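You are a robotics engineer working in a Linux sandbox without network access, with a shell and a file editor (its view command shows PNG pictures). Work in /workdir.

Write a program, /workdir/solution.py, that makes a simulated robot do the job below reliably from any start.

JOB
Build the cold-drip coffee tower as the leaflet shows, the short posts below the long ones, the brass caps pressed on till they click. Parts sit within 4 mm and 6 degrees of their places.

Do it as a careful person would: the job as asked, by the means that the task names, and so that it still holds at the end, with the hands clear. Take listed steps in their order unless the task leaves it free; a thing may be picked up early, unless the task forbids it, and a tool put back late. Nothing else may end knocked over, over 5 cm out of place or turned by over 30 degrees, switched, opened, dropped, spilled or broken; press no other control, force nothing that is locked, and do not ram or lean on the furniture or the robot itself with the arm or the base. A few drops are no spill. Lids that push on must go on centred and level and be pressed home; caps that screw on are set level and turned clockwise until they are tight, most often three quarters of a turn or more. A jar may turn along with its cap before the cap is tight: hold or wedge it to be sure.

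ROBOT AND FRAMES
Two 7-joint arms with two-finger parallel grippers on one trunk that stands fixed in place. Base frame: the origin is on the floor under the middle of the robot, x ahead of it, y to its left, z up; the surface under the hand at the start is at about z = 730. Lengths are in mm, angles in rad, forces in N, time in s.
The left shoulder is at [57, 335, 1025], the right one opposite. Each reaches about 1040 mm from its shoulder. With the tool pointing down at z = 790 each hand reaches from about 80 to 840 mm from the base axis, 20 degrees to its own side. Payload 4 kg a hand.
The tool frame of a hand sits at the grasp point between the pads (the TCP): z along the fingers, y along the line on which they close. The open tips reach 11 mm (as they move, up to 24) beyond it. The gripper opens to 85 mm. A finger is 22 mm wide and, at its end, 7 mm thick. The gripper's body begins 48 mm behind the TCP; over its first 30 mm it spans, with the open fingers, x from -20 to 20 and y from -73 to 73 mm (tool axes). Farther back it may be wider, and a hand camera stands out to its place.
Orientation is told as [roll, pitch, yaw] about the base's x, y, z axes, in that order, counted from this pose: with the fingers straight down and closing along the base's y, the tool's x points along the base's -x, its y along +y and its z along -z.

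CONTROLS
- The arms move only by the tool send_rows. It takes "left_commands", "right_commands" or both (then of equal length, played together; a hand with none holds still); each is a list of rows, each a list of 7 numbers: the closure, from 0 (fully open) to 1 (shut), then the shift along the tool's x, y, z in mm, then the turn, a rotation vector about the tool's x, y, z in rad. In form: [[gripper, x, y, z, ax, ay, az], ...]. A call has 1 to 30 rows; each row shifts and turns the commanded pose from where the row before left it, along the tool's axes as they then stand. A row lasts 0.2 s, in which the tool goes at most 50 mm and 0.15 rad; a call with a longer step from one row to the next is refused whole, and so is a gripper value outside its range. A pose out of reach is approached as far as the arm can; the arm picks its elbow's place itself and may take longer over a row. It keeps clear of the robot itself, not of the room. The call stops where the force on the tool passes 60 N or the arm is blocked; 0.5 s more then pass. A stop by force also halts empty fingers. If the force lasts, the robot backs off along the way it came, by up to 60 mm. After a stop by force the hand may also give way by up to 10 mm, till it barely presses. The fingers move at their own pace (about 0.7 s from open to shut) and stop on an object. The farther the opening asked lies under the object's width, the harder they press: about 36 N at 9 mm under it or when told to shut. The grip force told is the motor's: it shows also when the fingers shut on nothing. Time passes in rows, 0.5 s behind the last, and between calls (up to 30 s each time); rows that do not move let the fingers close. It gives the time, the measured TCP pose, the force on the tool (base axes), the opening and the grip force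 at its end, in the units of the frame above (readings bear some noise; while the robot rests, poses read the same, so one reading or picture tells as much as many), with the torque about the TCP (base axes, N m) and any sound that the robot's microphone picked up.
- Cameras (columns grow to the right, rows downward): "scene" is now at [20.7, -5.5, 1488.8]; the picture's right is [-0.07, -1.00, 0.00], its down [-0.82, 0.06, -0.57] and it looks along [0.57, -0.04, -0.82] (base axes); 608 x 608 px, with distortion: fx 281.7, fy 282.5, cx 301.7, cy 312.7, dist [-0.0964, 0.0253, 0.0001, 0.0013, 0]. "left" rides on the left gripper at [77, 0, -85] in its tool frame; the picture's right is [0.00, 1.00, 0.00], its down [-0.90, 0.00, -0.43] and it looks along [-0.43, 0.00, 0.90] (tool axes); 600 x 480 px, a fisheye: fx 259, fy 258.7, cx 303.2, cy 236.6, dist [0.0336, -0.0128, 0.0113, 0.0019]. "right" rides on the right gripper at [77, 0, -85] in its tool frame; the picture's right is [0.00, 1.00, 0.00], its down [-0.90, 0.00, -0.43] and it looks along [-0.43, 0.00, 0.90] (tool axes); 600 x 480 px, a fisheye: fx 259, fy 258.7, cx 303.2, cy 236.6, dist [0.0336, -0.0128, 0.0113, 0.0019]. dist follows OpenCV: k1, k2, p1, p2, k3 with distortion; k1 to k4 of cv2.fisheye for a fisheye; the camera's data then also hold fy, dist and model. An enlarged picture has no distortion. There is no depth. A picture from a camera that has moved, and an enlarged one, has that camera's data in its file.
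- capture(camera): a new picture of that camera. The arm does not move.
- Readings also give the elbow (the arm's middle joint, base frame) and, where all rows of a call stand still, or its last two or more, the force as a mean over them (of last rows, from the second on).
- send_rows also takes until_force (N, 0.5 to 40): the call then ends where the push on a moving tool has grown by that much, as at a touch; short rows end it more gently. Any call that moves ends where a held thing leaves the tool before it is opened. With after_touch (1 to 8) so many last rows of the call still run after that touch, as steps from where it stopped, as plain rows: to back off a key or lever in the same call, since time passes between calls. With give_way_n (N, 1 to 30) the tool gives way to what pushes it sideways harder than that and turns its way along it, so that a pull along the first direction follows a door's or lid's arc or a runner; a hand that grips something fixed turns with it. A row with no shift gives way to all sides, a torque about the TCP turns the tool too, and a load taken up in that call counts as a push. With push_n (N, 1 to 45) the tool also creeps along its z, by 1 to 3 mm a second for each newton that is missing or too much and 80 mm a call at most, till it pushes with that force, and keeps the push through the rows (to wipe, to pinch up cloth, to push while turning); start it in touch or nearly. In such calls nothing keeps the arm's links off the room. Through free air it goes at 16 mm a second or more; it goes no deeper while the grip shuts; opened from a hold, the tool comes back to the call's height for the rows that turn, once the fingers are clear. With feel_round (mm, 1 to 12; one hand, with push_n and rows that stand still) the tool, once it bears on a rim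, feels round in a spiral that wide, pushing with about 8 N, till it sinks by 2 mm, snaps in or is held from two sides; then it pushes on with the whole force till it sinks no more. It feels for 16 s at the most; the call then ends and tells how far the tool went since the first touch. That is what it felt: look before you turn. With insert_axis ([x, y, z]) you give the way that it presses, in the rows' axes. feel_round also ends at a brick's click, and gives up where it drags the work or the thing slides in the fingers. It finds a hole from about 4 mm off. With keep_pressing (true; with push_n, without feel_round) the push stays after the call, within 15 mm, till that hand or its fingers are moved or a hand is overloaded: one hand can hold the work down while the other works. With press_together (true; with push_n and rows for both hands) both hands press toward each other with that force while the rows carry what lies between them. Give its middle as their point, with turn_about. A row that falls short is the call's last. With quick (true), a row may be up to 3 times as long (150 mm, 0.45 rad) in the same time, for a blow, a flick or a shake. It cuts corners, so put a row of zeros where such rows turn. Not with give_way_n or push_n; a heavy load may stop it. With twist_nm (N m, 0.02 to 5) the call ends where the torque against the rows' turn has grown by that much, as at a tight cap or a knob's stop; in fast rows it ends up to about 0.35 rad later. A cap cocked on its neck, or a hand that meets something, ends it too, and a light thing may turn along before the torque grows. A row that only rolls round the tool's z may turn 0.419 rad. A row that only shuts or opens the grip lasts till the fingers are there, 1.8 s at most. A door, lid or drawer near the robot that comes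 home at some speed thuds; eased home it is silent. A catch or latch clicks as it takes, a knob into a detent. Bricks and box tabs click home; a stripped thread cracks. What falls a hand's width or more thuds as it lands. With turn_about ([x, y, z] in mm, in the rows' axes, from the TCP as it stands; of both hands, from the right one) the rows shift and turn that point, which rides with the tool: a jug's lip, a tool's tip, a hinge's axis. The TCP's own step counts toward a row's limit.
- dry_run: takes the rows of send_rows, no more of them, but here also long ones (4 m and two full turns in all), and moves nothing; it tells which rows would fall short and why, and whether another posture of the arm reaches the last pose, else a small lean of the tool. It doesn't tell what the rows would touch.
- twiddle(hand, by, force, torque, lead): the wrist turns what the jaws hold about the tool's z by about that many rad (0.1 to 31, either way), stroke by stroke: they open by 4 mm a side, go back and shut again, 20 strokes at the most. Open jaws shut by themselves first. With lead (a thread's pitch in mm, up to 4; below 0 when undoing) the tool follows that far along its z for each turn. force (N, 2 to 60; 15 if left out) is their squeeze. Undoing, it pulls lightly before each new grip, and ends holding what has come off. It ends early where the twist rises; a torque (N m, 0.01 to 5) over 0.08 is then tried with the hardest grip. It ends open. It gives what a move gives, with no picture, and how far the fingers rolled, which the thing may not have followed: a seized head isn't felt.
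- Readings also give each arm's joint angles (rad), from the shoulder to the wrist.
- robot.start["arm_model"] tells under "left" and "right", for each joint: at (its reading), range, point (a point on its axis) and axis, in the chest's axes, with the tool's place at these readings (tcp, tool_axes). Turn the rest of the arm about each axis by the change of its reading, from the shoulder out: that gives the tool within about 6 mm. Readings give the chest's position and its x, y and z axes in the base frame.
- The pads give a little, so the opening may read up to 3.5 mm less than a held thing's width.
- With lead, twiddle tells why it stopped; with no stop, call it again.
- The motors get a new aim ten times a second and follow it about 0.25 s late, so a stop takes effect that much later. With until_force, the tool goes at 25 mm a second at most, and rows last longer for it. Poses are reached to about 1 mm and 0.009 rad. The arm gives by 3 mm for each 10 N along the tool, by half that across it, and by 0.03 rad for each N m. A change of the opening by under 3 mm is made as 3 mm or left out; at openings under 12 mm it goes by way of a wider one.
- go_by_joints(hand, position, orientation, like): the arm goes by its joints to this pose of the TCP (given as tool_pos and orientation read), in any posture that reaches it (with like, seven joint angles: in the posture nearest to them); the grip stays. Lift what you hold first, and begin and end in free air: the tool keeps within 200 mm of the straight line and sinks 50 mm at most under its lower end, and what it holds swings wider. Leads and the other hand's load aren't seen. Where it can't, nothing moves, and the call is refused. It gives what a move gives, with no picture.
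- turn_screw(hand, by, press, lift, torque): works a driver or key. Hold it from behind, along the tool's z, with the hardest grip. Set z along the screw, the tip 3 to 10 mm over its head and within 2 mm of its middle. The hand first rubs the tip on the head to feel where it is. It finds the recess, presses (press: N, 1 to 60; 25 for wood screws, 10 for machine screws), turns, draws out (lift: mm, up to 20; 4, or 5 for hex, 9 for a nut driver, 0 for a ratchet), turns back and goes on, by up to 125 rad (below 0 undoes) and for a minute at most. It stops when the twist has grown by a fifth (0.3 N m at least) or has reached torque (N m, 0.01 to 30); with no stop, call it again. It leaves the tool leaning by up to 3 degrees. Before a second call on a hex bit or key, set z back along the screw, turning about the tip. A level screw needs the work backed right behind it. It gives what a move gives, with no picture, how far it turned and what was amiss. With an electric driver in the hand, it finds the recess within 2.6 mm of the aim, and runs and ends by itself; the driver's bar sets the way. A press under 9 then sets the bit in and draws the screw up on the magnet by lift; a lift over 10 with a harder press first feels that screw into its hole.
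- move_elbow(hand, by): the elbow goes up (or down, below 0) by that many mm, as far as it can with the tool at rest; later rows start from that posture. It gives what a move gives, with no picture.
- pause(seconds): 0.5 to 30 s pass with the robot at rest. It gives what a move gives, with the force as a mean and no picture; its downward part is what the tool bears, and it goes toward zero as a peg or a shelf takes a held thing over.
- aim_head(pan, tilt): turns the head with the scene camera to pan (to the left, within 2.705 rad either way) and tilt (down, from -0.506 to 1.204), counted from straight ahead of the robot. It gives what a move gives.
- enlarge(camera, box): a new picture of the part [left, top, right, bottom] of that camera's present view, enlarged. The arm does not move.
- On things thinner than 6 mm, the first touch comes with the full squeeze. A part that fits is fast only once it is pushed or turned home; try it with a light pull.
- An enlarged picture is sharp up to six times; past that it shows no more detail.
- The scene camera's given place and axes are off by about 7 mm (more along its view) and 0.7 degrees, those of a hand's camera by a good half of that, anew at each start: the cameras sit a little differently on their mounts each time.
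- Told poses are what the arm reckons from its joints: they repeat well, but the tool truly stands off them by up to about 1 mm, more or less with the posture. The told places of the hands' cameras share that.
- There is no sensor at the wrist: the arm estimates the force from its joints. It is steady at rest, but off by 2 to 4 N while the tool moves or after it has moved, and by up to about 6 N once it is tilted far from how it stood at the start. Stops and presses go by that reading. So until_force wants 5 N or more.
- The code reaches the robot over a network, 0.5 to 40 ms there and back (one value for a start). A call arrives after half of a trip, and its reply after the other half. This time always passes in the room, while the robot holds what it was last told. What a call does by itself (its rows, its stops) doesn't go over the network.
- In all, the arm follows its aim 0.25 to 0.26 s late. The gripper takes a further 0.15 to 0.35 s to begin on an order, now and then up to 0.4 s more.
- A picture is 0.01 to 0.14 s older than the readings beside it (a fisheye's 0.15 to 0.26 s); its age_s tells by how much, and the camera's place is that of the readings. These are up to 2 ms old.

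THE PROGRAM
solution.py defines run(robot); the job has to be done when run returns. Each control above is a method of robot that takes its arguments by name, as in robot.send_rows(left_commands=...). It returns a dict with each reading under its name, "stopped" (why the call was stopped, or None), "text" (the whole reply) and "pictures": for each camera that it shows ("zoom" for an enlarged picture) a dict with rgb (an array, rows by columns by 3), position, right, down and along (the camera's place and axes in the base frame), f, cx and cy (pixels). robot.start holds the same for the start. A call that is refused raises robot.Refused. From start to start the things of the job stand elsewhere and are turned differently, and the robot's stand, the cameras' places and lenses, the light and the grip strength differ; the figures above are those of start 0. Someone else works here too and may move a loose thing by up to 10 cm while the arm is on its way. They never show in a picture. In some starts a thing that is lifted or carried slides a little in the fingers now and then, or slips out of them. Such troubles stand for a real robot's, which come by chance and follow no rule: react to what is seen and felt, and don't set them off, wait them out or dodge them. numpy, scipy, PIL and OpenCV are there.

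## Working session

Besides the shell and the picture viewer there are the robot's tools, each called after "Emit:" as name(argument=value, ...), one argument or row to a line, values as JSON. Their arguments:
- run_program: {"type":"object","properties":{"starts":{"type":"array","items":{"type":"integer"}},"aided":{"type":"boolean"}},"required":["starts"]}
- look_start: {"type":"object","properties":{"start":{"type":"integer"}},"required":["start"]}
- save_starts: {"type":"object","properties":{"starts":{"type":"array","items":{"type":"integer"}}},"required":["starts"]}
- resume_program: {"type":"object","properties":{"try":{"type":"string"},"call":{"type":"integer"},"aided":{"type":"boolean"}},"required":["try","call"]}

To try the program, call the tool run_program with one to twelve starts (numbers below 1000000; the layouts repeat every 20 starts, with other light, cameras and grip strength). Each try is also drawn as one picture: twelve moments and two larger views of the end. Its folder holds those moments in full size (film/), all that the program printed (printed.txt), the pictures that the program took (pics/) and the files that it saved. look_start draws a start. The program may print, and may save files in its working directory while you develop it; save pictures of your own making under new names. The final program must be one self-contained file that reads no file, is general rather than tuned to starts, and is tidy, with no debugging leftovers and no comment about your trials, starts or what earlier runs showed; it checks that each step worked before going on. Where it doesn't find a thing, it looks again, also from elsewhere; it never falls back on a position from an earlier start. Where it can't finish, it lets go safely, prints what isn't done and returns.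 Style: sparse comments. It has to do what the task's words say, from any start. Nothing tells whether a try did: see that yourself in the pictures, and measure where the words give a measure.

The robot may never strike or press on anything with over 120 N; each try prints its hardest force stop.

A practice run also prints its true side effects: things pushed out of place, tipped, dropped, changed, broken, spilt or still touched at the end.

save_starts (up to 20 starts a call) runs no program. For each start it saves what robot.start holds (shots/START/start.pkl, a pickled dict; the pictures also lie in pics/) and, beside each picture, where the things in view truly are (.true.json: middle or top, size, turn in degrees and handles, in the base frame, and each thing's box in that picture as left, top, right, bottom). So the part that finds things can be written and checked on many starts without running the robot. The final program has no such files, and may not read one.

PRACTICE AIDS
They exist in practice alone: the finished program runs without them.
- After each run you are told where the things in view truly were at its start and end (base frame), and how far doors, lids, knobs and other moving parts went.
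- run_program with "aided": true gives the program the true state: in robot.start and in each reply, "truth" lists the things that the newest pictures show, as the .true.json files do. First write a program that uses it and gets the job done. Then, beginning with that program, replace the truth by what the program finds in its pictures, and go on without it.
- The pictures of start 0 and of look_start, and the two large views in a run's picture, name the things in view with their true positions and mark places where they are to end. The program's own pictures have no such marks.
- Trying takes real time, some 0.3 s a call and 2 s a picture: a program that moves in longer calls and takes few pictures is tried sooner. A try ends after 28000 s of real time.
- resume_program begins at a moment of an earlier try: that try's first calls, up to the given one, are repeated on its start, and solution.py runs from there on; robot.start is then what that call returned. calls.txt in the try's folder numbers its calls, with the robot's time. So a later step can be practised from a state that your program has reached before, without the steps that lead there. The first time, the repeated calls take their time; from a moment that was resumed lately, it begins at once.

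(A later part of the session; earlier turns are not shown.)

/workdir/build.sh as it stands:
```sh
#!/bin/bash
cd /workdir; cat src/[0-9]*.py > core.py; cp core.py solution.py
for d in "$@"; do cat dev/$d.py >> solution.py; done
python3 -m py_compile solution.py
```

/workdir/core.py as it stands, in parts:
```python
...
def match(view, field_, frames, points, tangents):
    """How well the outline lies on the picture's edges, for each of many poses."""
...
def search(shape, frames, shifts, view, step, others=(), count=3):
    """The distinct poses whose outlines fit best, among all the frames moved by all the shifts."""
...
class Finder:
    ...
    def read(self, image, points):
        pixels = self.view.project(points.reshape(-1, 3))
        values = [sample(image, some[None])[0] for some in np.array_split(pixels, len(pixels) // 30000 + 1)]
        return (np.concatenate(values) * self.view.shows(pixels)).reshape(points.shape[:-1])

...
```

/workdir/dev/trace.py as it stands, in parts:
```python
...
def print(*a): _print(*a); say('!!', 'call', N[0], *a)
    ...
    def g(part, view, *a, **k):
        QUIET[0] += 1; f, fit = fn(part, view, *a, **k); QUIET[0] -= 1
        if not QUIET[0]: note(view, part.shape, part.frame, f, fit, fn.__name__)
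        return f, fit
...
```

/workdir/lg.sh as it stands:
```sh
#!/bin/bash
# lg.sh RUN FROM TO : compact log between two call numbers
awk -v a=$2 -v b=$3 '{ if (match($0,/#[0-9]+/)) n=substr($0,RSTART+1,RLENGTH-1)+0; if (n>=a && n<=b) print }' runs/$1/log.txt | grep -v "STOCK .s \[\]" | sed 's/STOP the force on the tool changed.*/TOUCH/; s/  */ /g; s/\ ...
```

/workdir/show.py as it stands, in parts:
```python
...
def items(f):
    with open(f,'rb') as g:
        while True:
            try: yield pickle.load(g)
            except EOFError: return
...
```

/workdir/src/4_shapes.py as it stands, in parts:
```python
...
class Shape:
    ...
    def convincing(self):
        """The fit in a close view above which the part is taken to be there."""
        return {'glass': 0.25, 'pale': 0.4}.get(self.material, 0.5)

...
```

```bash
cd /workdir && cat > t49.py <<'EOF'
import glob,re,collections,numpy as np
R=collections.defaultdict(lambda:([],[]))
for f in sorted(glob.glob('runs/0[2-4]*/log.txt')):
    for l in open(f):
        m=re.match(r'    (!! PIN .*?s|locate|settle) (\d+) ([a-z]+ [a-z]+) \[.*\] (-?\d\.\d\d) ERR \[(.*?)\] tilt (\S+)/(\d+)',l)
        if not m or int(m[2])<60: continue
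        e=np.linalg.norm([float(x) for x in m[5].split()]); k=m[1].split()[-1] if m[1][0]!='!' else 'PIN'
        if k=='settle': continue
        R[k,m[3]][int(e>12)].append(float(m[4]))
for k,(a,b) in sorted(R.items()):
    print(k,'true',len(a),np.sort(a)[:6],'| false',len(b),np.sort(b)[::-1][:8])
EOF
python3 t49.py
```

```text
('PIN', 'brass cap') true 27 [0.56 0.59 0.73 0.74 0.75 0.76] | false 73 [0.93 0.92 0.91 0.91 0.9  0.9  0.89 0.89]
('PIN', 'coffee filter') true 8 [0.72 0.8  0.81 0.83 0.85 0.86] | false 4 [0.24 0.22 0.18 0.15]
('PIN', 'drip valve') true 8 [0.64 0.67 0.69 0.75 0.77 0.81] | false 0 []
('PIN', 'flask stopper') true 14 [0.65 0.68 0.75 0.78 0.8  0.83] | false 6 [0.3  0.25 0.23 0.2  0.18 0.18]
('PIN', 'glass carafe') true 12 [0.47 0.48 0.48 0.51 0.53 0.54] | false 7 [0.28 0.26 0.26 0.23 0.22 0.18 0.16]
('PIN', 'glass cylinder') true 11 [0.35 0.4  0.42 0.44 0.49 0.5 ] | false 0 []
('PIN', 'long post') true 10 [0.64 0.7  0.73 0.73 0.76 0.76] | false 7 [0.46 0.42 0.4  0.4  0.38 0.35 0.34]
('PIN', 'round shelf') true 20 [0.83 0.83 0.84 0.84 0.88 0.88] | false 3 [0.26 0.2  0.16]
('PIN', 'short post') true 13 [0.66 0.67 0.67 0.7  0.77 0.78] | false 49 [0.49 0.48 0.46 0.45 0.44 0.44 0.43 0.41]
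('PIN', 'water flask') true 8 [0.32 0.38 0.44 0.46 0.47 0.5 ] | false 1 [0.09]
('locate', 'brass cap') true 126 [0.85 0.86 0.86 0.86 0.87 0.87] | false 219 [0.97 0.97 0.97 0.97 0.97 0.97 0.97 0.97]
('locate', 'coffee filter') true 72 [0.8  0.83 0.86 0.89 0.9  0.91] | false 0 []
('locate', 'drip valve') true 73 [0.81 0.82 0.83 0.83 0.84 0.84] | false 0 []
('locate', 'flask stopper') true 67 [0.85 0.86 0.86 0.87 0.87 0.87] | false 0 []
('locate', 'glass carafe') true 47 [0.36 0.43 0.45 0.46 0.46 0.46] | false 3 [0.45 0.19 0.14]
('locate', 'glass cylinder') true 74 [0.45 0.48 0.52 0.53 0.55 0.6 ] | false 1 [0.04]
('locate', 'long post') true 196 [0.81 0.84 0.84 0.84 0.84 0.85] | false 8 [0.62 0.61 0.61 0.59 0.58 0.57 0.49 0.47]
('locate', 'round shelf') true 163 [0.82 0.86 0.87 0.9  0.91 0.91] | false 0 []
('locate', 'short post') true 223 [0.85 0.86 0.86 0.86 0.87 0.87] | false 23 [0.62 0.6  0.6  0.58 0.56 0.55 0.55 0.54]
('locate', 'tower base') true 5 [0.86 0.89 0.94 0.94 0.95] | false 33 [0.92 0.9  0.9  0.9  0.89 0.88 0.87 0.87]
('locate', 'water flask') true 67 [0.31 0.37 0.39 0.41 0.44 0.49] | false 1 [0.17]
```

```bash
cd /workdir && cat > t50.py <<'EOF'
import glob,re,collections,numpy as np
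R=collections.defaultdict(list)
for f in sorted(glob.glob('runs/0[2-4]*/log.txt')):
    L=open(f).read().split('\n')
    for i,l in enumerate(L):
        m=re.match(r'    (settle|fit) (\d+) ([a-z]+ post) \[.*\] (-?\d\.\d\d) ERR \[(.*?)\] tilt (\S+)/(\d+)',l)
        if not m: continue
        prev=[x for x in L[max(0,i-6):i] if not x.startswith('    TRUE')]
        kind='withdraw' if m[1]=='fit' else 'aim' if any('hold %s '%m[2] in x for x in prev) else 'gripped' if re.search(r'rows1 .* g[1-9]\d',prev[-1]) else 'take'
        e=np.linalg.norm([float(x) for x in m[5].split()])
        R[kind,e>5].append((float(m[4]),f[5:17],int(m[2])))
for k,v in sorted(R.items()): print(k,len(v),sorted(v,reverse=bool(k[1]))[:7])
EOF
python3 t50.py; grep -n "convincing" src/*.py
```

```text
('aim', np.False_) 365 [(0.4, '031_start117', 308), (0.43, '030_start114', 169), (0.45, '028_start77/', 212), (0.45, '040_start117', 266), (0.47, '025_start68/', 177), (0.48, '020_start42/', 263), (0.49, '028_start94/', 167)]
('aim', np.True_) 7 [(0.14, '031_start121', 775), (0.14, '031_start121', 533), (0.12, '031_start122', 728), (0.07, '031_start121', 833), (0.07, '031_start121', 658), (0.07, '031_start121', 599), (0.03, '031_start121', 717)]
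('gripped', np.False_) 418 [(0.64, '028_start97/', 131), (0.65, '020_start43/', 169), (0.65, '030_start106', 138), (0.65, '041_start126', 145), (0.67, '022_start59/', 136), (0.69, '031_start119', 133), (0.7, '025_start66/', 132)]
('take', np.False_) 418 [(0.75, '030_start103', 255), (0.76, '028_start76/', 256), (0.76, '031_start119', 287), (0.77, '020_start42/', 391), (0.77, '030_start106', 259), (0.77, '030_start106', 283), (0.77, '030_start112', 276)]
('take', np.True_) 11 [(0.54, '031_start118', 628), (0.54, '031_start118', 587), (0.53, '041_start75/', 515), (0.49, '041_start75/', 548), (0.48, '021_start50/', 581), (0.47, '041_start75/', 584), (0.46, '041_start75/', 271)]
('withdraw', np.False_) 376 [(0.74, '030_start106', 153), (0.81, '028_start76/', 127), (0.81, '030_start106', 105), (0.81, '030_start106', 301), (0.82, '030_start112', 106), (0.83, '022_start53/', 124), (0.83, '028_start97/', 171)]
src/4_shapes.py:90:    def convincing(self):
src/5_finding.py:250:        if fit < part.shape.convincing:
src/9_building.py:122:                if fit < 0.6 * taker.shape.convincing:
```

```bash
cd /workdir && sed -i "s/{'glass': 0.25, 'pale': 0.4}/{'glass': 0.25, 'pale': 0.57}/" src/4_shapes.py && for s in 130 134 126; do for k in 4 10; do n=$(grep "^STATE $k " runs/041_start$s/log.txt | awk '{print $4}'); m=$(grep "^STATE $((k+1)) " runs/041_start$s/log.txt | awk '{print $4}'); echo "-- $s step $k"; ./lg.sh 041_start$s $((n+9)) $m 150 | grep -E "SLID|hold|settle.*post|!!|\[12\]|SEATED" | tail -9| cut -c1-140; done; done
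```

```text
-- 130 step 4
 hold 172 round shelf [684.5 -336.6 789.5] moved [0 0 0] rot [0 0 0] 0.95 0.95 0.95 0.95 ERR [-1.5 0.4 0.5] tilt 0/0
 hold 174 round shelf [682 -274.9 899.2] moved [0 0 0] rot [0 0 0] 0.91 0.92 0.91 0.91 ERR [-1 0 0.2] tilt 0/0
 settle 174 short post [745 -95.5 750 ] moved [-1.3 2.5 0 ] rot [0 0 0] 0.82 ERR [-1 0.5 0 ] tilt 0/0
 settle 174 short post [651.7 -156.2 750 ] moved [-1.6 1.7 0 ] rot [0 0 0] 0.67 ERR [-1.3 0.8 0 ] tilt 0/0
 hold 177 round shelf [680.5 -98.6 885.3] moved [0 0 0] rot [0 0 0] 0.87 0.87 0.87 0.89 ERR [-0.5 0.4 0.3] tilt 0/0
 #179 r rows10 [-0.1 0.1 38 ] [12] at [632.3 -88.3 868 ] F [-2 -2 8] gap 67.9 g42 
 hold 181 round shelf [681.5 -99.2 850.3] moved [0 0 0] rot [0 0 0] 0.87 0.86 0.89 0.88 ERR [-0.5 -0.2 0.3] tilt 0/0
 SEATED round shelf left 0.6 off nominal [-1.5 2.1]
-- 130 step 10
 SLID 319 round shelf [681.8 -275.4 1047.2] moved [-0.4 0.5 -4.6] rot [0.8 0.2 2 ] 0.21 0.65 0.87 0.89 ERR [-1.1 0.6 0.2] tilt 2/1
 hold 321 round shelf [682 -274.7 1051.6] moved [0 0 0] rot [0 0 0] 0.86 0.87 0.90 0.91 ERR [-1 0.3 -0.4] tilt 1/0
 settle 321 long post [744.4 -95.5 862 ] moved [-0.9 2.3 0 ] rot [0 0 0] 0.69 ERR [-1.6 0.5 0 ] tilt 0/0
 settle 321 long post [651.7 -156 862 ] moved [-1.1 1.9 0 ] rot [0 0 0] 0.70 ERR [-1.3 1 0 ] tilt 0/0
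 settle 321 long post [645.4 -45.5 862 ] moved [-1.6 2.5 0 ] rot [0 0 0] 0.84 ERR [-1.6 0.5 0 ] tilt 0/0
 hold 324 round shelf [679.9 -98.4 1038.2] moved [0 0 0] rot [0 0 0] 0.86 0.84 0.93 0.93 ERR [-1.2 0.6 -0.8] tilt 1/0
 #326 r rows10 [-3.4 -0.1 37.8] [12] at [631 -101.1 1024.8] F [-3 0 8] gap 68.2 g41 
 hold 328 round shelf [680.8 -98.7 1001.5] moved [0 0 0] rot [0 0 0] 0.83 0.85 0.88 0.87 ERR [-1.2 0.3 -0.5] tilt 0/0
 SEATED round shelf left -0.4 off nominal [-1.9 2.1]
-- 134 step 4
 hold 170 round shelf [723 -184.5 789.8] moved [0 0 0] rot [0 0 0] 0.92 0.92 0.91 0.91 ERR [1 1.5 -0.2] tilt 0/0
 hold 172 round shelf [727.8 -145.4 900.3] moved [0 0 0] rot [0 0 0] 0.87 0.87 0.86 0.85 ERR [0.8 0.6 0.3] tilt 0/0
 settle 172 short post [609.4 -50.3 750 ] moved [0.9 -0.5 0 ] rot [0 0 0] 0.79 ERR [0.4 0.7 0 ] tilt 0/0
 hold 175 round shelf [641.9 5.6 886.1] moved [0 0 0] rot [0 0 0] 0.78 0.79 0.78 0.78 ERR [0.9 0.6 0.1] tilt 0/0
 #177 r rows10 [-0.1 0.2 38 ] [12] at [641.3 -45.6 867.9] F [-1 -2 5] gap 68.4 g35 
 hold 179 round shelf [642.3 5.5 850 ] moved [0 0 0] rot [0 0 0] 0.71 0.69 0.69 0.69 ERR [0.3 0.5 0 ] tilt 0/0
 SEATED round shelf left 0.0 off nominal [1.9 -0.2]
-- 134 step 10
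 hold 345 round shelf [704.3 212.1 789.7] moved [0 0 0] rot [0 0 0] 0.90 0.90 0.90 0.90 ERR [0.4 0.1 -0.3] tilt 0/0
 hold 347 round shelf [638.9 180.7 1091.9] moved [0 0 0] rot [0 0 0] 0.81 0.81 0.81 0.81 ERR [-0.1 -0.2 -0.1] tilt 0/0
 settle 347 long post [703.9 4.8 862 ] moved [0.1 -1.1 0 ] rot [0 0 0] 0.80 ERR [-1.1 -0.2 0 ] tilt 0/0
 settle 347 long post [608 -50.4 862 ] moved [0.1 -0.6 0 ] rot [0 0 0] 0.82 ERR [-1 0.6 0 ] tilt 0/0
 settle 347 long post [608.1 60 862 ] moved [-0.2 -0.8 0 ] rot [0 0 0] 0.65 ERR [-0.9 0 0 ] tilt 0/0
 hold 350 round shelf [639.3 4.7 1038 ] moved [0 0 0] rot [0 0 0] 0.84 0.84 0.84 0.84 ERR [0.3 -0.3 0 ] tilt 0/0
 #352 l rows10 [0.1 0.1 38 ] [12] at [596.2 30.7 1019.8] F [-1 -2 7] gap 68.4 g34 
 hold 354 round shelf [640 5.3 1001.8] moved [0 0 0] rot [0 0 0] 0.81 0.81 0.80 0.80 ERR [0 0.3 -0.2] tilt 0/0
 SEATED round shelf left 0.1 off nominal [0.5 -0.6]
-- 126 step 4
 SLID 180 round shelf [609.7 0.8 870.8] moved [-0.7 1.6 0.5] rot [5.1 5.2 0.3] 0.35 0.41 0.41 0.72 ERR [0.1 -0.9 -0.3] tilt 7/8
 hold 184 round shelf [693.2 -151.2 899.7] moved [0 0 0] rot [0 0 0] 0.75 0.75 0.75 0.75 ERR [0.2 -1.2 -0.3] tilt 1/0
 settle 184 short post [662.8 -32.3 750 ] moved [-0.6 0.5 0 ] rot [0 0 0] 0.75 ERR [0.8 0.7 0 ] tilt 0/0
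 settle 184 short post [605.5 62.9 750 ] moved [-0.1 0.3 0 ] rot [0 0 0] 0.65 ERR [1.5 0.9 0 ] tilt 0/0
 settle 184 short post [551.5 -34.2 750 ] moved [-0.4 0.4 0 ] rot [0 0 0] 0.78 ERR [0.5 0.8 0 ] tilt 0/0
 hold 187 round shelf [607 -1.1 885.4] moved [0 0 0] rot [0 0 0] 0.73 0.73 0.75 0.76 ERR [0 -0.1 -0.6] tilt 1/0
 #189 r rows10 [-11.1 -1.4 36.3] [12] at [563.2 -29.8 876.4] F [-1 0 4] gap 65.7 g41 
 hold 191 round shelf [607.9 -0.2 850.3] moved [0 0 0] rot [0 0 0] 0.77 0.77 0.78 0.78 ERR [-0.1 -0.2 0.3] tilt 0/1
 SEATED round shelf left 0.3 off nominal [0.7 -0.4]
-- 126 step 10
 hold 322 round shelf [740.4 251.4 790.3] moved [0 0 0] rot [0 0 0] 0.91 0.91 0.91 0.91 ERR [-0.6 0.5 0.3] tilt 0/0
 hold 324 round shelf [605.3 173.9 1052 ] moved [0 0 0] rot [0 0 0] 0.85 0.85 0.85 0.85 ERR [-0.7 0.9 0 ] tilt 0/0
 settle 324 long post [661 -32.5 862 ] moved [-0.9 -0.3 0 ] rot [0 0 0] 0.77 ERR [-2 0.5 0 ] tilt 0/0
 settle 324 long post [603.5 62.7 862 ] moved [-0.4 -0.6 0 ] rot [0 0 0] 0.74 ERR [-0.5 0.7 0 ] tilt 0/0
 hold 327 round shelf [604.3 -1.6 1038.7] moved [0 0 0] rot [0 0 0] 0.87 0.87 0.87 0.87 ERR [0.3 0.4 -0.3] tilt 0/0
 #329 l rows10 [0 0 38] [12] at [555.5 10.3 1020.2] F [-2 -2 4] gap 68.0 g41 
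 hold 331 round shelf [605.3 -1.7 1002.4] moved [0 0 0] rot [0 0 0] 0.83 0.83 0.83 0.82 ERR [0.3 0.4 0.4] tilt 0/0
 SEATED round shelf left 0.9 off nominal [-1.1 -0.6]
```

```bash
cd /workdir && ./lg.sh 041_start126 160 182 160; ./lg.sh 041_start134 168 176 160
```

```text
 TRUE new place #160 short post [551 -35 814] tilt 0 from nearest 111
 fit 160 short post [550.4 -33.8 750 ] moved [-0.7 -0.1 0 ] rot [0 0 0] 0.83 ERR [-0.6 1.2 0 ] tilt 0/0
STATE 4 call 160 real 455
PLAN round shelf [886 -155 730] right cost 6.5 w68 lean 24 head 28 0s
 #161 l joints at [701.6 458.6 1305.6] F [0 -3 0] gap 33.8 g0 
 #162 r joints at [828.1 -129.6 824.3] F [1 1 -1] gap 61.2 g0 
 #163 r rows1 [0 0 0] at [828 -129.6 824.3] F [1 1 -1] gap 85.1 g0 
 locate 164 round shelf [886.9 -154.8 730 ] moved [0.4 0.5 0 ] rot [0 0 0] 0.94 ERR [-0.1 -0.8 0 ] tilt 0/0
 #165 r rows4 [0.6 -0.3 55.2] at [847.7 -118.5 774.4] F [0 3 0] gap 85.1 g0 
 settle 166 round shelf [887 -154.6 730 ] moved [0.1 0.2 0 ] rot [0 0 0] 0.90 ERR [0 -0.6 0 ] tilt 0/0
 #167 r rows5 [0.2 -0.1 25.1] [8] at [856.5 -113.2 751.3] F [0 2 -2] gap 85.1 g0 
 #168 r rows1 [0 0 0] at [857.3 -113 753.2] F [1 3 0] gap 67.6 g41 
 TRUE new place #169 round shelf [884 -156 736] tilt 0 from nearest 4
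 settle 169 round shelf [884.6 -156.5 730 ] moved [-2.4 -1.8 0 ] rot [-0.1 -0.1 -2.4] 0.87 ERR [0.6 -0.4 0 ] tilt 0/0
 #170 r rows8 [24.4 0 -54.8] at [857 -112.8 811.5] F [1 1 -3] gap 66.1 g42 
 SLID 171 round shelf [881.2 -157.7 781.9] moved [-2.6 -1.3 -5.1] rot [0.2 0.3 -1.4] 0.21 0.39 0.81 0.85 ERR [-0.7 0.2 -1.1] tilt 3/1
 #172 r joints at [564 -205 928.7] F [1 2 -5] gap 66.1 g41 
 hold 173 round shelf [607.1 -175.7 900.7] moved [0 0 0] rot [0 0 0] 0.73 0.74 0.73 0.75 ERR [0 -0.7 -1.3] tilt 2/0
 settle 173 short post [663.4 -32.8 750 ] moved [2.4 -0.9 0 ] rot [0 0 0] 0.66 ERR [1.4 0.2 0 ] tilt 0/0
 settle 173 short post [605.6 62.6 750 ] moved [1.4 -0.3 0 ] rot [0 0 0] 0.56 ERR [1.6 0.6 0 ] tilt 0/0
 settle 173 short post [551.9 -34.6 750 ] moved [1.5 -0.8 0 ] rot [0 0 0] 0.63 ERR [0.9 0.4 0 ] tilt 0/0
 #174 r rows12 [128.6 100.6 59.4] at [565.2 -31.9 928.4] F [2 1 -3] gap 66.1 g41 
 #175 r joints at [564.8 -32 914.5] F [0 0 -3] gap 66.1 g41 
 hold 176 round shelf [607.5 -2 886.7] moved [0 0 0] rot [0 0 0] 0.67 0.67 0.71 0.74 ERR [0.5 -1 -1.3] tilt 2/0
 #177 r joints at [565.1 -31.9 910.6] F [0 1 -3] gap 66.1 g42 
 #178 r rows10 [-15.6 -0.5 34.6] [12] at [567.2 -31.1 896.8] F [-1 -1 0] gap 65.7 g40 TOUCH
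 #179 r rows1 [0 0 0] at [567.1 -31.1 896.8] F [-1 -1 -1] gap 65.7 g40 
 SLID 180 round shelf [609.7 0.8 870.8] moved [-0.7 1.6 0.5] rot [5.1 5.2 0.3] 0.35 0.41 0.41 0.72 ERR [0.1 -0.9 -0.3] tilt 7/8
 #181 r rows3 [7.1 0.9 -15.6] at [567.4 -30.4 913.8] F [1 1 -5] gap 65.7 g40 
 #182 r joints at [626.8 -122.3 937.4] F [0 -1 -3] gap 65.7 g40 
 #169 r rows8 [0 0 -60] at [671.9 -186.5 808.8] F [1 -2 -4] gap 68.4 g34 
 hold 170 round shelf [723 -184.5 789.8] moved [0 0 0] rot [0 0 0] 0.92 0.92 0.91 0.91 ERR [1 1.5 -0.2] tilt 0/0
 #171 r joints at [726.8 -196.4 918.4] F [0 -1 -1] gap 68.4 g34 
 hold 172 round shelf [727.8 -145.4 900.3] moved [0 0 0] rot [0 0 0] 0.87 0.87 0.86 0.85 ERR [0.8 0.6 0.3] tilt 0/0
 settle 172 short post [609.4 -50.3 750 ] moved [0.9 -0.5 0 ] rot [0 0 0] 0.79 ERR [0.4 0.7 0 ] tilt 0/0
 #173 r rows12 [87.4 149.8 -0.5] at [640.4 -45 917.1] F [1 -2 -3] gap 68.4 g34 
 #174 r joints at [641.2 -45.6 904.1] F [-2 -1 -3] gap 68.4 g34 
 hold 175 round shelf [641.9 5.6 886.1] moved [0 0 0] rot [0 0 0] 0.78 0.79 0.78 0.78 ERR [0.9 0.6 0.1] tilt 0/0
 #176 r joints at [641 -45.4 899.9] F [-2 -1 -3] gap 68.4 g35 
```

```bash
cd /workdir && ./build.sh && mkdir -p old/src13 && cp src/*.py old/src13/ && cp solution.py old/src13/solution.py && awk 'length>120' solution.py && grep -c "" solution.py && python3 -m pyflakes solution.py 2>&1 | head; grep -nE "truth|pickle|open\(|say\(" solution.py
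```

```text
2286
python3.13: No module named pyflakes
```

Emit:
run_program(
  starts=[135,136,137,138,139,140,141,142,143,144,145,146],
)

```text
start 135: the program ran to its end; ended at 1104 s after 549 calls; force stops 0; side effects: none; picture: runs/042_start135/film.png
truly, at the start (base frame, mm): tower base middle [687.0, 10.0, 749.0], turned -91.0 degrees; glass carafe middle [522.0, -34.0, 773.0], turned -116.0 degrees; short post middle [541.0, 289.0, 808.0], turned -91.0 degrees; short post middle [540.0, 230.0, 808.0], turned -91.0 degrees; short post middle [538.0, 170.0, 808.0], turned -91.0 degrees; round shelf middle [781.0, 222.0, 736.0], turned -78.0 degrees; long post middle [601.0, 288.0, 828.0], turned -91.0 degrees; long post middle [600.0, 228.0, 828.0], turned -91.0 degrees; long post middle [598.0, 168.0, 828.0], turned -91.0 degrees; round shelf middle [720.0, -205.0, 736.0], turned -115.0 degrees; glass cylinder middle [524.0, -136.0, 775.0], turned 54.0 degrees; coffee filter middle [548.0, -241.0, 772.0], turned 117.0 degrees; drip valve middle [735.0, -441.0, 754.0], turned 178.0 degrees; water flask middle [737.0, -365.0, 811.0], turned -90.0 degrees; flask stopper middle [543.0, -339.0, 745.0], turned 124.0 degrees; brass cap middle [511.0, 403.0, 739.0], turned -56.0 degrees
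truly, at the end (base frame, mm): tower base middle [688.0, 10.0, 749.0], turned -91.0 degrees; glass carafe middle [689.0, 10.0, 793.0], turned -135.0 degrees; short post middle [655.0, -45.0, 814.0], turned -151.0 degrees; short post middle [657.0, 66.0, 814.0], turned -151.0 degrees; short post middle [752.0, 8.0, 814.0], turned -126.0 degrees; round shelf middle [688.0, 9.0, 856.0], turned -91.0 degrees; long post middle [655.0, -45.0, 946.0], turned -106.0 degrees; long post middle [657.0, 66.0, 946.0], turned -121.0 degrees; long post middle [751.0, 8.0, 946.0], turned -167.0 degrees; round shelf middle [688.0, 10.0, 1008.0], turned -91.0 degrees; glass cylinder middle [688.0, 10.0, 895.0], turned 23.0 degrees; coffee filter middle [689.0, 11.0, 909.0], turned 104.0 degrees; drip valve middle [688.0, 10.0, 1006.0], turned -49.0 degrees; water flask middle [688.0, 10.0, 1073.0], turned -19.0 degrees; flask stopper middle [688.0, 10.0, 1135.0], turned -90.0 degrees; brass cap middle [655.0, -45.0, 1028.0], turned 152.0 degrees
The tower is built.

start 136: the program ran to its end; ended at 1217 s after 571 calls; force stops 0; side effects: none; picture: runs/042_start136/film.png
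truly, at the start (base frame, mm): tower base middle [598.0, 12.0, 749.0], turned -90.0 degrees; glass carafe middle [484.0, -143.0, 773.0], turned 153.0 degrees; short post middle [455.0, 280.0, 808.0], turned -90.0 degrees; short post middle [455.0, 220.0, 808.0], turned -90.0 degrees; short post middle [455.0, 160.0, 808.0], turned -90.0 degrees; round shelf middle [639.0, 274.0, 736.0], turned -89.0 degrees; long post middle [515.0, 280.0, 828.0], turned -90.0 degrees; long post middle [515.0, 220.0, 828.0], turned -90.0 degrees; long post middle [515.0, 160.0, 828.0], turned -90.0 degrees; round shelf middle [811.0, -202.0, 736.0], turned -110.0 degrees; glass cylinder middle [534.0, -261.0, 775.0], turned 44.0 degrees; coffee filter middle [436.0, -326.0, 772.0], turned 37.0 degrees; drip valve middle [583.0, -390.0, 760.0], turned -73.0 degrees; water flask middle [654.0, -368.0, 811.0], turned -73.0 degrees; flask stopper middle [422.0, -411.0, 745.0], turned 137.0 degrees; brass cap middle [488.0, 394.0, 739.0], turned -4.0 degrees
truly, at the end (base frame, mm): tower base middle [598.0, 12.0, 749.0], turned -90.0 degrees; glass carafe middle [598.0, 12.0, 793.0], turned 166.0 degrees; short post middle [566.0, 67.0, 814.0], turned -120.0 degrees; short post middle [566.0, -44.0, 814.0], turned 137.0 degrees; short post middle [662.0, 11.0, 814.0], turned -147.0 degrees; round shelf middle [598.0, 12.0, 1008.0], turned 30.0 degrees; long post middle [566.0, 67.0, 946.0], turned -107.0 degrees; long post middle [566.0, -44.0, 946.0], turned -152.0 degrees; long post middle [662.0, 11.0, 946.0], turned -77.0 degrees; round shelf middle [598.0, 12.0, 856.0], turned -90.0 degrees; glass cylinder middle [598.0, 11.0, 895.0], turned 152.0 degrees; coffee filter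 middle [597.0, 12.0, 909.0], turned 110.0 degrees; drip valve middle [599.0, 12.0, 1006.0], turned -13.0 degrees; water flask middle [599.0, 12.0, 1073.0], turned 47.0 degrees; flask stopper middle [599.0, 12.0, 1135.0], turned -101.0 degrees; brass cap middle [662.0, 11.0, 1028.0], turned 92.0 degrees
Trouble: the brass cap slipped out of the fingers.
The tower is built.

start 137: the program ran to its end; ended at 1104 s after 543 calls; force stops 0; side effects: none; picture: runs/042_start137/film.png
truly, at the start (base frame, mm): tower base middle [623.0, -33.0, 749.0], turned -90.0 degrees; glass carafe middle [455.0, -139.0, 773.0], turned -75.0 degrees; short post middle [436.0, 257.0, 808.0], turned -92.0 degrees; short post middle [434.0, 197.0, 808.0], turned -92.0 degrees; short post middle [431.0, 137.0, 808.0], turned -92.0 degrees; round shelf middle [628.0, 167.0, 736.0], turned -88.0 degrees; long post middle [496.0, 255.0, 828.0], turned -92.0 degrees; long post middle [493.0, 195.0, 828.0], turned -92.0 degrees; long post middle [491.0, 135.0, 828.0], turned -92.0 degrees; round shelf middle [627.0, -237.0, 736.0], turned 172.0 degrees; glass cylinder middle [479.0, -281.0, 775.0], turned -111.0 degrees; coffee filter middle [470.0, -31.0, 772.0], turned 83.0 degrees; drip valve middle [462.0, -405.0, 760.0], turned -88.0 degrees; water flask middle [536.0, -402.0, 811.0], turned -88.0 degrees; flask stopper middle [404.0, -329.0, 745.0], turned 90.0 degrees; brass cap middle [464.0, 374.0, 739.0], turned 152.0 degrees
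truly, at the end (base frame, mm): tower base middle [623.0, -33.0, 749.0], turned -90.0 degrees; glass carafe middle [622.0, -32.0, 793.0], turned -77.0 degrees; short post middle [687.0, -33.0, 814.0], turned -58.0 degrees; short post middle [591.0, 22.0, 814.0], turned -104.0 degrees; short post middle [591.0, -89.0, 814.0], turned 150.0 degrees; round shelf middle [623.0, -34.0, 856.0], turned 30.0 degrees; long post middle [687.0, -33.0, 946.0], turned -62.0 degrees; long post middle [591.0, 22.0, 946.0], turned -87.0 degrees; long post middle [591.0, -89.0, 946.0], turned -105.0 degrees; round shelf middle [623.0, -33.0, 1008.0], turned 150.0 degrees; glass cylinder middle [624.0, -33.0, 895.0], turned -18.0 degrees; coffee filter middle [623.0, -34.0, 909.0], turned 66.0 degrees; drip valve middle [623.0, -34.0, 1006.0], turned -1.0 degrees; water flask middle [623.0, -34.0, 1073.0], turned 32.0 degrees; flask stopper middle [623.0, -34.0, 1135.0], turned -167.0 degrees; brass cap middle [591.0, -89.0, 1028.0], turned 135.0 degrees
The tower is built.

start 138: the program ran to its end; ended at 1172 s after 547 calls; force stops 0; side effects: none; picture: runs/042_start138/film.png
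truly, at the start (base frame, mm): tower base middle [581.0, -92.0, 749.0], turned -93.0 degrees; glass carafe middle [419.0, -162.0, 773.0], turned -132.0 degrees; short post middle [387.0, 175.0, 808.0], turned -88.0 degrees; short post middle [389.0, 115.0, 808.0], turned -88.0 degrees; short post middle [392.0, 55.0, 808.0], turned -88.0 degrees; round shelf middle [623.0, 127.0, 736.0], turned -80.0 degrees; long post middle [447.0, 178.0, 828.0], turned -88.0 degrees; long post middle [449.0, 118.0, 828.0], turned -88.0 degrees; long post middle [452.0, 58.0, 828.0], turned -88.0 degrees; round shelf middle [498.0, -322.0, 736.0], turned -177.0 degrees; glass cylinder middle [344.0, -309.0, 775.0], turned -162.0 degrees; coffee filter middle [363.0, -412.0, 772.0], turned 167.0 degrees; drip valve middle [483.0, -493.0, 754.0], turned -51.0 degrees; water flask middle [643.0, -475.0, 811.0], turned -88.0 degrees; flask stopper middle [342.0, -495.0, 745.0], turned 103.0 degrees; brass cap middle [373.0, -58.0, 739.0], turned -49.0 degrees
truly, at the end (base frame, mm): tower base middle [581.0, -92.0, 749.0], turned -93.0 degrees; glass carafe middle [581.0, -93.0, 793.0], turned -135.0 degrees; short post middle [547.0, -146.0, 814.0], turned 120.0 degrees; short post middle [552.0, -36.0, 814.0], turned -152.0 degrees; short post middle [645.0, -95.0, 814.0], turned -151.0 degrees; round shelf middle [582.0, -93.0, 856.0], turned -93.0 degrees; long post middle [547.0, -146.0, 946.0], turned -78.0 degrees; long post middle [552.0, -36.0, 946.0], turned -75.0 degrees; long post middle [646.0, -95.0, 946.0], turned -60.0 degrees; round shelf middle [582.0, -93.0, 1008.0], turned 28.0 degrees; glass cylinder middle [582.0, -93.0, 895.0], turned 152.0 degrees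; coffee filter middle [582.0, -94.0, 909.0], turned -104.0 degrees; drip valve middle [582.0, -93.0, 1006.0], turned 154.0 degrees; water flask middle [582.0, -94.0, 1073.0], turned 31.0 degrees; flask stopper middle [582.0, -94.0, 1135.0], turned -141.0 degrees; brass cap middle [547.0, -146.0, 1028.0], turned -110.0 degrees
Trouble: the round shelf is not where it was.
Trouble: the brass cap slipped out of the fingers.
The tower is built.

start 139: the program ran to its end; ended at 973 s after 482 calls; force stops 0; side effects: none; picture: runs/042_start139/film.png
truly, at the start (base frame, mm): tower base middle [622.0, 15.0, 749.0], turned -96.0 degrees; glass carafe middle [459.0, -74.0, 773.0], turned -13.0 degrees; short post middle [413.0, 306.0, 808.0], turned -87.0 degrees; short post middle [416.0, 246.0, 808.0], turned -87.0 degrees; short post middle [418.0, 186.0, 808.0], turned -87.0 degrees; round shelf middle [650.0, 286.0, 736.0], turned 111.0 degrees; long post middle [473.0, 308.0, 828.0], turned -87.0 degrees; long post middle [476.0, 248.0, 828.0], turned -87.0 degrees; long post middle [478.0, 188.0, 828.0], turned -87.0 degrees; round shelf middle [741.0, -204.0, 736.0], turned -163.0 degrees; glass cylinder middle [578.0, -194.0, 775.0], turned -103.0 degrees; coffee filter middle [430.0, -229.0, 772.0], turned 126.0 degrees; drip valve middle [582.0, -379.0, 760.0], turned -91.0 degrees; water flask middle [656.0, -380.0, 811.0], turned -91.0 degrees; flask stopper middle [428.0, -329.0, 745.0], turned -90.0 degrees; brass cap middle [416.0, 432.0, 739.0], turned -136.0 degrees
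truly, at the end (base frame, mm): tower base middle [622.0, 15.0, 749.0], turned -96.0 degrees; glass carafe middle [623.0, 15.0, 793.0], turned -49.0 degrees; short post middle [585.0, -37.0, 814.0], turned -142.0 degrees; short post middle [596.0, 73.0, 814.0], turned -170.0 degrees; short post middle [686.0, 9.0, 814.0], turned -142.0 degrees; round shelf middle [622.0, 15.0, 1008.0], turned 24.0 degrees; long post middle [585.0, -37.0, 946.0], turned -96.0 degrees; long post middle [596.0, 74.0, 946.0], turned -172.0 degrees; long post middle [686.0, 8.0, 946.0], turned -63.0 degrees; round shelf middle [623.0, 15.0, 856.0], turned -96.0 degrees; glass cylinder middle [623.0, 15.0, 895.0], turned -79.0 degrees; coffee filter middle [624.0, 15.0, 909.0], turned 107.0 degrees; drip valve middle [623.0, 15.0, 1006.0], turned -35.0 degrees; water flask middle [622.0, 16.0, 1073.0], turned -22.0 degrees; flask stopper middle [622.0, 16.0, 1135.0], turned 57.0 degrees; brass cap middle [585.0, -37.0, 1028.0], turned 129.0 degrees
The tower is built.

start 140: the program ran to its end; ended at 1193 s after 568 calls; force stops 0; side effects: none; picture: runs/042_start140/film.png
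truly, at the start (base frame, mm): tower base middle [640.0, -45.0, 749.0], turned -90.0 degrees; glass carafe middle [494.0, -209.0, 773.0], turned -103.0 degrees; short post middle [478.0, 220.0, 808.0], turned -84.0 degrees; short post middle [484.0, 160.0, 808.0], turned -84.0 degrees; short post middle [491.0, 100.0, 808.0], turned -84.0 degrees; round shelf middle [705.0, 170.0, 736.0], turned -75.0 degrees; long post middle [537.0, 226.0, 828.0], turned -84.0 degrees; long post middle [544.0, 167.0, 828.0], turned -84.0 degrees; long post middle [551.0, 107.0, 828.0], turned -84.0 degrees; round shelf middle [678.0, -253.0, 736.0], turned -112.0 degrees; glass cylinder middle [480.0, -60.0, 775.0], turned 80.0 degrees; coffee filter middle [631.0, -492.0, 772.0], turned -9.0 degrees; drip valve middle [506.0, -307.0, 754.0], turned -166.0 degrees; water flask middle [687.0, -415.0, 811.0], turned -90.0 degrees; flask stopper middle [507.0, -396.0, 745.0], turned 8.0 degrees; brass cap middle [704.0, 313.0, 739.0], turned 169.0 degrees
truly, at the end (base frame, mm): tower base middle [640.0, -45.0, 749.0], turned -90.0 degrees; glass carafe middle [640.0, -44.0, 793.0], turned -131.0 degrees; short post middle [609.0, 10.0, 814.0], turned -137.0 degrees; short post middle [608.0, -101.0, 814.0], turned 138.0 degrees; short post middle [704.0, -46.0, 814.0], turned -121.0 degrees; round shelf middle [641.0, -46.0, 856.0], turned -90.0 degrees; long post middle [609.0, 10.0, 946.0], turned -89.0 degrees; long post middle [608.0, -101.0, 946.0], turned -87.0 degrees; long post middle [704.0, -46.0, 946.0], turned -29.0 degrees; round shelf middle [640.0, -45.0, 1008.0], turned -90.0 degrees; glass cylinder middle [641.0, -46.0, 895.0], turned 77.0 degrees; coffee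 filter middle [642.0, -46.0, 909.0], turned 88.0 degrees; drip valve middle [639.0, -46.0, 1006.0], turned -175.0 degrees; water flask middle [639.0, -46.0, 1073.0], turned 17.0 degrees; flask stopper middle [639.0, -46.0, 1135.0], turned 169.0 degrees; brass cap middle [704.0, -46.0, 1028.0], turned 74.0 degrees
Trouble: the drip valve slipped out of the fingers.
The tower is built.

start 141: the program ran to its end; ended at 1007 s after 494 calls; force stops 0; side effects: none; picture: runs/042_start141/film.png
truly, at the start (base frame, mm): tower base middle [581.0, -34.0, 749.0], turned -92.0 degrees; glass carafe middle [429.0, -225.0, 773.0], turned -48.0 degrees; short post middle [429.0, 241.0, 808.0], turned -85.0 degrees; short post middle [434.0, 181.0, 808.0], turned -85.0 degrees; short post middle [439.0, 121.0, 808.0], turned -85.0 degrees; round shelf middle [636.0, 167.0, 736.0], turned 2.0 degrees; long post middle [488.0, 246.0, 828.0], turned -85.0 degrees; long post middle [493.0, 186.0, 828.0], turned -85.0 degrees; long post middle [499.0, 126.0, 828.0], turned -85.0 degrees; round shelf middle [628.0, -243.0, 736.0], turned -103.0 degrees; glass cylinder middle [421.0, -54.0, 775.0], turned 85.0 degrees; coffee filter middle [474.0, -347.0, 772.0], turned 160.0 degrees; drip valve middle [541.0, -418.0, 754.0], turned -1.0 degrees; water flask middle [717.0, -418.0, 811.0], turned -91.0 degrees; flask stopper middle [428.0, -471.0, 745.0], turned 30.0 degrees; brass cap middle [489.0, 323.0, 739.0], turned -94.0 degrees
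truly, at the end (base frame, mm): tower base middle [581.0, -34.0, 749.0], turned -91.0 degrees; glass carafe middle [582.0, -34.0, 793.0], turned -92.0 degrees; short post middle [548.0, -89.0, 814.0], turned 134.0 degrees; short post middle [550.0, 22.0, 814.0], turned -149.0 degrees; short post middle [645.0, -36.0, 814.0], turned -124.0 degrees; round shelf middle [582.0, -34.0, 856.0], turned 29.0 degrees; long post middle [548.0, -89.0, 946.0], turned -104.0 degrees; long post middle [550.0, 22.0, 946.0], turned -91.0 degrees; long post middle [645.0, -36.0, 946.0], turned -59.0 degrees; round shelf middle [581.0, -34.0, 1008.0], turned 149.0 degrees; glass cylinder middle [581.0, -34.0, 895.0], turned 82.0 degrees; coffee filter middle [580.0, -35.0, 909.0], turned -113.0 degrees; drip valve middle [581.0, -34.0, 1006.0], turned 134.0 degrees; water flask middle [582.0, -34.0, 1073.0], turned 15.0 degrees; flask stopper middle [582.0, -33.0, 1135.0], turned 162.0 degrees; brass cap middle [645.0, -36.0, 1028.0], turned 87.0 degrees
The tower is built.

start 142: the program ran to its end; ended at 1009 s after 500 calls; force stops 0; side effects: none; picture: runs/042_start142/film.png
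truly, at the start (base frame, mm): tower base middle [619.0, -31.0, 749.0], turned -91.0 degrees; glass carafe middle [457.0, -30.0, 773.0], turned 141.0 degrees; short post middle [468.0, 251.0, 808.0], turned -88.0 degrees; short post middle [470.0, 191.0, 808.0], turned -88.0 degrees; short post middle [472.0, 131.0, 808.0], turned -88.0 degrees; round shelf middle [704.0, 249.0, 736.0], turned -15.0 degrees; long post middle [528.0, 253.0, 828.0], turned -88.0 degrees; long post middle [530.0, 193.0, 828.0], turned -88.0 degrees; long post middle [532.0, 133.0, 828.0], turned -88.0 degrees; round shelf middle [663.0, -244.0, 736.0], turned -105.0 degrees; glass cylinder middle [508.0, -206.0, 775.0], turned -67.0 degrees; coffee filter middle [493.0, -311.0, 772.0], turned 7.0 degrees; drip valve middle [572.0, -483.0, 754.0], turned 107.0 degrees; water flask middle [688.0, -412.0, 811.0], turned -91.0 degrees; flask stopper middle [483.0, -418.0, 745.0], turned -166.0 degrees; brass cap middle [488.0, 319.0, 739.0], turned -158.0 degrees
truly, at the end (base frame, mm): tower base middle [619.0, -31.0, 749.0], turned -91.0 degrees; glass carafe middle [619.0, -31.0, 793.0], turned 110.0 degrees; short post middle [586.0, -86.0, 814.0], turned 135.0 degrees; short post middle [588.0, 25.0, 814.0], turned -148.0 degrees; short post middle [683.0, -32.0, 814.0], turned -123.0 degrees; round shelf middle [619.0, -32.0, 856.0], turned -91.0 degrees; long post middle [586.0, -86.0, 946.0], turned -108.0 degrees; long post middle [588.0, 25.0, 946.0], turned -134.0 degrees; long post middle [683.0, -32.0, 946.0], turned -45.0 degrees; round shelf middle [619.0, -31.0, 1008.0], turned 149.0 degrees; glass cylinder middle [619.0, -31.0, 895.0], turned -96.0 degrees; coffee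 filter middle [619.0, -32.0, 909.0], turned 8.0 degrees; drip valve middle [619.0, -31.0, 1006.0], turned -117.0 degrees; water flask middle [620.0, -31.0, 1073.0], turned 13.0 degrees; flask stopper middle [620.0, -31.0, 1135.0], turned 1.0 degrees; brass cap middle [586.0, -86.0, 1028.0], turned 138.0 degrees
The tower is built.

start 143: the program ran to its end; ended at 1156 s after 554 calls; force stops 0; side effects: none; picture: runs/042_start143/film.png
truly, at the start (base frame, mm): tower base middle [596.0, 20.0, 749.0], turned -86.0 degrees; glass carafe middle [439.0, -105.0, 773.0], turned 111.0 degrees; short post middle [424.0, 305.0, 808.0], turned -82.0 degrees; short post middle [433.0, 245.0, 808.0], turned -82.0 degrees; short post middle [442.0, 186.0, 808.0], turned -82.0 degrees; round shelf middle [668.0, 264.0, 736.0], turned -80.0 degrees; long post middle [484.0, 314.0, 828.0], turned -82.0 degrees; long post middle [492.0, 254.0, 828.0], turned -82.0 degrees; long post middle [501.0, 195.0, 828.0], turned -82.0 degrees; round shelf middle [620.0, -205.0, 736.0], turned -115.0 degrees; glass cylinder middle [451.0, -224.0, 775.0], turned -74.0 degrees; coffee filter middle [464.0, -303.0, 772.0], turned -4.0 degrees; drip valve middle [516.0, -391.0, 754.0], turned 86.0 degrees; water flask middle [683.0, -371.0, 811.0], turned -89.0 degrees; flask stopper middle [439.0, -404.0, 745.0], turned -57.0 degrees; brass cap middle [427.0, 59.0, 739.0], turned 174.0 degrees
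truly, at the end (base frame, mm): tower base middle [596.0, 20.0, 749.0], turned -86.0 degrees; glass carafe middle [596.0, 21.0, 793.0], turned 101.0 degrees; short post middle [560.0, 73.0, 814.0], turned 169.0 degrees; short post middle [568.0, -37.0, 814.0], turned 137.0 degrees; short post middle [660.0, 25.0, 814.0], turned -147.0 degrees; round shelf middle [597.0, 20.0, 856.0], turned -86.0 degrees; long post middle [560.0, 73.0, 946.0], turned -99.0 degrees; long post middle [568.0, -37.0, 946.0], turned -148.0 degrees; long post middle [660.0, 25.0, 946.0], turned -70.0 degrees; round shelf middle [596.0, 21.0, 1008.0], turned -86.0 degrees; glass cylinder middle [597.0, 20.0, 895.0], turned -98.0 degrees; coffee filter middle [598.0, 20.0, 909.0], turned 61.0 degrees; drip valve middle [596.0, 22.0, 1006.0], turned -74.0 degrees; water flask middle [596.0, 22.0, 1073.0], turned 18.0 degrees; flask stopper middle [595.0, 21.0, 1135.0], turned 85.0 degrees; brass cap middle [560.0, 73.0, 1028.0], turned 64.0 degrees
Trouble: the glass carafe is not where it was.
The tower is built.

start 144: the program ran to its end; ended at 996 s after 498 calls; force stops 0; side effects: none; picture: runs/042_start144/film.png
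truly, at the start (base frame, mm): tower base middle [635.0, -52.0, 749.0], turned -92.0 degrees; glass carafe middle [482.0, -77.0, 773.0], turned -99.0 degrees; short post middle [487.0, 228.0, 808.0], turned -94.0 degrees; short post middle [482.0, 168.0, 808.0], turned -94.0 degrees; short post middle [478.0, 108.0, 808.0], turned -94.0 degrees; round shelf middle [738.0, 169.0, 736.0], turned -84.0 degrees; long post middle [546.0, 224.0, 828.0], turned -94.0 degrees; long post middle [542.0, 164.0, 828.0], turned -94.0 degrees; long post middle [538.0, 104.0, 828.0], turned -94.0 degrees; round shelf middle [801.0, -279.0, 736.0], turned -179.0 degrees; glass cylinder middle [538.0, -214.0, 775.0], turned 126.0 degrees; coffee filter middle [472.0, -359.0, 772.0], turned -102.0 degrees; drip valve middle [658.0, -440.0, 760.0], turned -98.0 degrees; water flask middle [731.0, -451.0, 811.0], turned -98.0 degrees; flask stopper middle [574.0, -433.0, 745.0], turned -80.0 degrees; brass cap middle [694.0, 383.0, 739.0], turned 1.0 degrees
truly, at the end (base frame, mm): tower base middle [635.0, -52.0, 749.0], turned -92.0 degrees; glass carafe middle [635.0, -52.0, 793.0], turned -116.0 degrees; short post middle [699.0, -55.0, 814.0], turned -77.0 degrees; short post middle [605.0, 4.0, 814.0], turned -109.0 degrees; short post middle [601.0, -106.0, 814.0], turned 163.0 degrees; round shelf middle [635.0, -52.0, 1008.0], turned -92.0 degrees; long post middle [699.0, -55.0, 946.0], turned -74.0 degrees; long post middle [605.0, 4.0, 946.0], turned -94.0 degrees; long post middle [601.0, -106.0, 946.0], turned -109.0 degrees; round shelf middle [635.0, -52.0, 856.0], turned 148.0 degrees; glass cylinder middle [635.0, -52.0, 895.0], turned 99.0 degrees; coffee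 filter middle [635.0, -52.0, 909.0], turned -29.0 degrees; drip valve middle [635.0, -51.0, 1006.0], turned 5.0 degrees; water flask middle [635.0, -52.0, 1073.0], turned -8.0 degrees; flask stopper middle [636.0, -53.0, 1135.0], turned 26.0 degrees; brass cap middle [699.0, -55.0, 1028.0], turned 89.0 degrees
Trouble: the glass carafe is not where it was.
The tower is built.

start 145: the program ran to its end; ended at 1312 s after 615 calls; force stops 0; side effects: none; picture: runs/042_start145/film.png
truly, at the start (base frame, mm): tower base middle [534.0, 0.0, 749.0], turned -91.0 degrees; glass carafe middle [353.0, -15.0, 773.0], turned 173.0 degrees; short post middle [323.0, 240.0, 808.0], turned -86.0 degrees; short post middle [327.0, 180.0, 808.0], turned -86.0 degrees; short post middle [331.0, 120.0, 808.0], turned -86.0 degrees; round shelf middle [547.0, 225.0, 736.0], turned -85.0 degrees; long post middle [383.0, 244.0, 828.0], turned -86.0 degrees; long post middle [387.0, 184.0, 828.0], turned -86.0 degrees; long post middle [391.0, 124.0, 828.0], turned -86.0 degrees; round shelf middle [675.0, -198.0, 736.0], turned 6.0 degrees; glass cylinder middle [427.0, -209.0, 775.0], turned 141.0 degrees; coffee filter middle [333.0, -289.0, 772.0], turned 125.0 degrees; drip valve middle [453.0, -415.0, 760.0], turned -82.0 degrees; water flask middle [526.0, -405.0, 811.0], turned -82.0 degrees; flask stopper middle [341.0, -110.0, 745.0], turned -92.0 degrees; brass cap middle [372.0, 324.0, 739.0], turned 155.0 degrees
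truly, at the end (base frame, mm): tower base middle [534.0, 0.0, 749.0], turned -91.0 degrees; glass carafe middle [534.0, 0.0, 793.0], turned 150.0 degrees; short post middle [501.0, -55.0, 814.0], turned -109.0 degrees; short post middle [503.0, 56.0, 814.0], turned -167.0 degrees; short post middle [598.0, -1.0, 814.0], turned -134.0 degrees; round shelf middle [534.0, 0.0, 1008.0], turned -91.0 degrees; long post middle [501.0, -55.0, 946.0], turned -64.0 degrees; long post middle [503.0, 56.0, 946.0], turned -109.0 degrees; long post middle [598.0, -1.0, 946.0], turned -64.0 degrees; round shelf middle [534.0, 0.0, 856.0], turned 29.0 degrees; glass cylinder middle [534.0, 1.0, 895.0], turned 123.0 degrees; coffee filter middle [534.0, 2.0, 909.0], turned -129.0 degrees; drip valve middle [534.0, 0.0, 1006.0], turned 5.0 degrees; water flask middle [534.0, 1.0, 1073.0], turned 70.0 degrees; flask stopper middle [533.0, 1.0, 1135.0], turned -137.0 degrees; brass cap middle [503.0, 56.0, 1028.0], turned 107.0 degrees
Trouble: the brass cap slipped out of the fingers.
Trouble: the brass cap slipped out of the fingers.
The tower is built.

start 146: the program ran to its end; ended at 2363 s after 958 calls; force stops 0; side effects: none; picture: runs/042_start146/film.png
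truly, at the start (base frame, mm): tower base middle [606.0, -2.0, 749.0], turned 1.0 degrees; glass carafe middle [636.0, -189.0, 773.0], turned 164.0 degrees; short post middle [530.0, 266.0, 808.0], turned -87.0 degrees; short post middle [534.0, 206.0, 808.0], turned -87.0 degrees; short post middle [537.0, 146.0, 808.0], turned -87.0 degrees; round shelf middle [741.0, 250.0, 736.0], turned -81.0 degrees; long post middle [590.0, 269.0, 828.0], turned -87.0 degrees; long post middle [593.0, 209.0, 828.0], turned -87.0 degrees; long post middle [597.0, 149.0, 828.0], turned -87.0 degrees; round shelf middle [887.0, -154.0, 736.0], turned 148.0 degrees; glass cylinder middle [545.0, -150.0, 775.0], turned -91.0 degrees; coffee filter middle [650.0, -284.0, 772.0], turned 129.0 degrees; drip valve middle [617.0, -401.0, 754.0], turned 118.0 degrees; water flask middle [858.0, -338.0, 811.0], turned -90.0 degrees; flask stopper middle [517.0, -395.0, 745.0], turned 86.0 degrees; brass cap middle [541.0, 332.0, 739.0], turned 19.0 degrees
truly, at the end (base frame, mm): tower base middle [606.0, -3.0, 749.0], turned 1.0 degrees; glass carafe middle [607.0, -3.0, 793.0], turned 178.0 degrees; short post middle [551.0, -37.0, 814.0], turned -162.0 degrees; short post middle [605.0, 61.0, 814.0], turned -41.0 degrees; short post middle [662.0, -34.0, 814.0], turned -153.0 degrees; round shelf middle [607.0, 66.0, 886.0], turned -140.0 degrees; long post middle [551.0, -37.0, 946.0], turned -116.0 degrees; long post middle [606.0, 69.0, 947.0], turned -138.0 degrees; long post middle [663.0, -34.0, 946.0], turned -137.0 degrees; round shelf middle [606.0, -3.0, 856.0], turned -119.0 degrees; glass cylinder middle [606.0, -16.0, 902.0], turned -91.0 degrees; coffee filter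 middle [606.0, -22.0, 915.0], turned 145.0 degrees; drip valve middle [617.0, -401.0, 754.0], turned 118.0 degrees; water flask middle [858.0, -338.0, 811.0], turned -90.0 degrees; flask stopper middle [517.0, -395.0, 745.0], turned 86.0 degrees; brass cap middle [541.0, 332.0, 739.0], turned 19.0 degrees
Trouble: the glass carafe slipped out of the fingers.
Trouble: the round shelf slipped out of the fingers.
Trouble: the round shelf is nowhere to be seen.
Trouble: the round shelf is not where it was.
Trouble: the round shelf is not where it was.
Trouble: the round shelf is not where it was.
Trouble: the round shelf is nowhere to be seen.
Trouble: the round shelf is nowhere to be seen.
Trouble: the round shelf is nowhere to be seen.
Trouble: the round shelf is nowhere to be seen.
Trouble: the round shelf is nowhere to be seen.
Stopped: 10 attempts at a step failed. Not in place: round shelf, brass cap, brass cap, brass cap, drip valve, water flask, flask stopper
```

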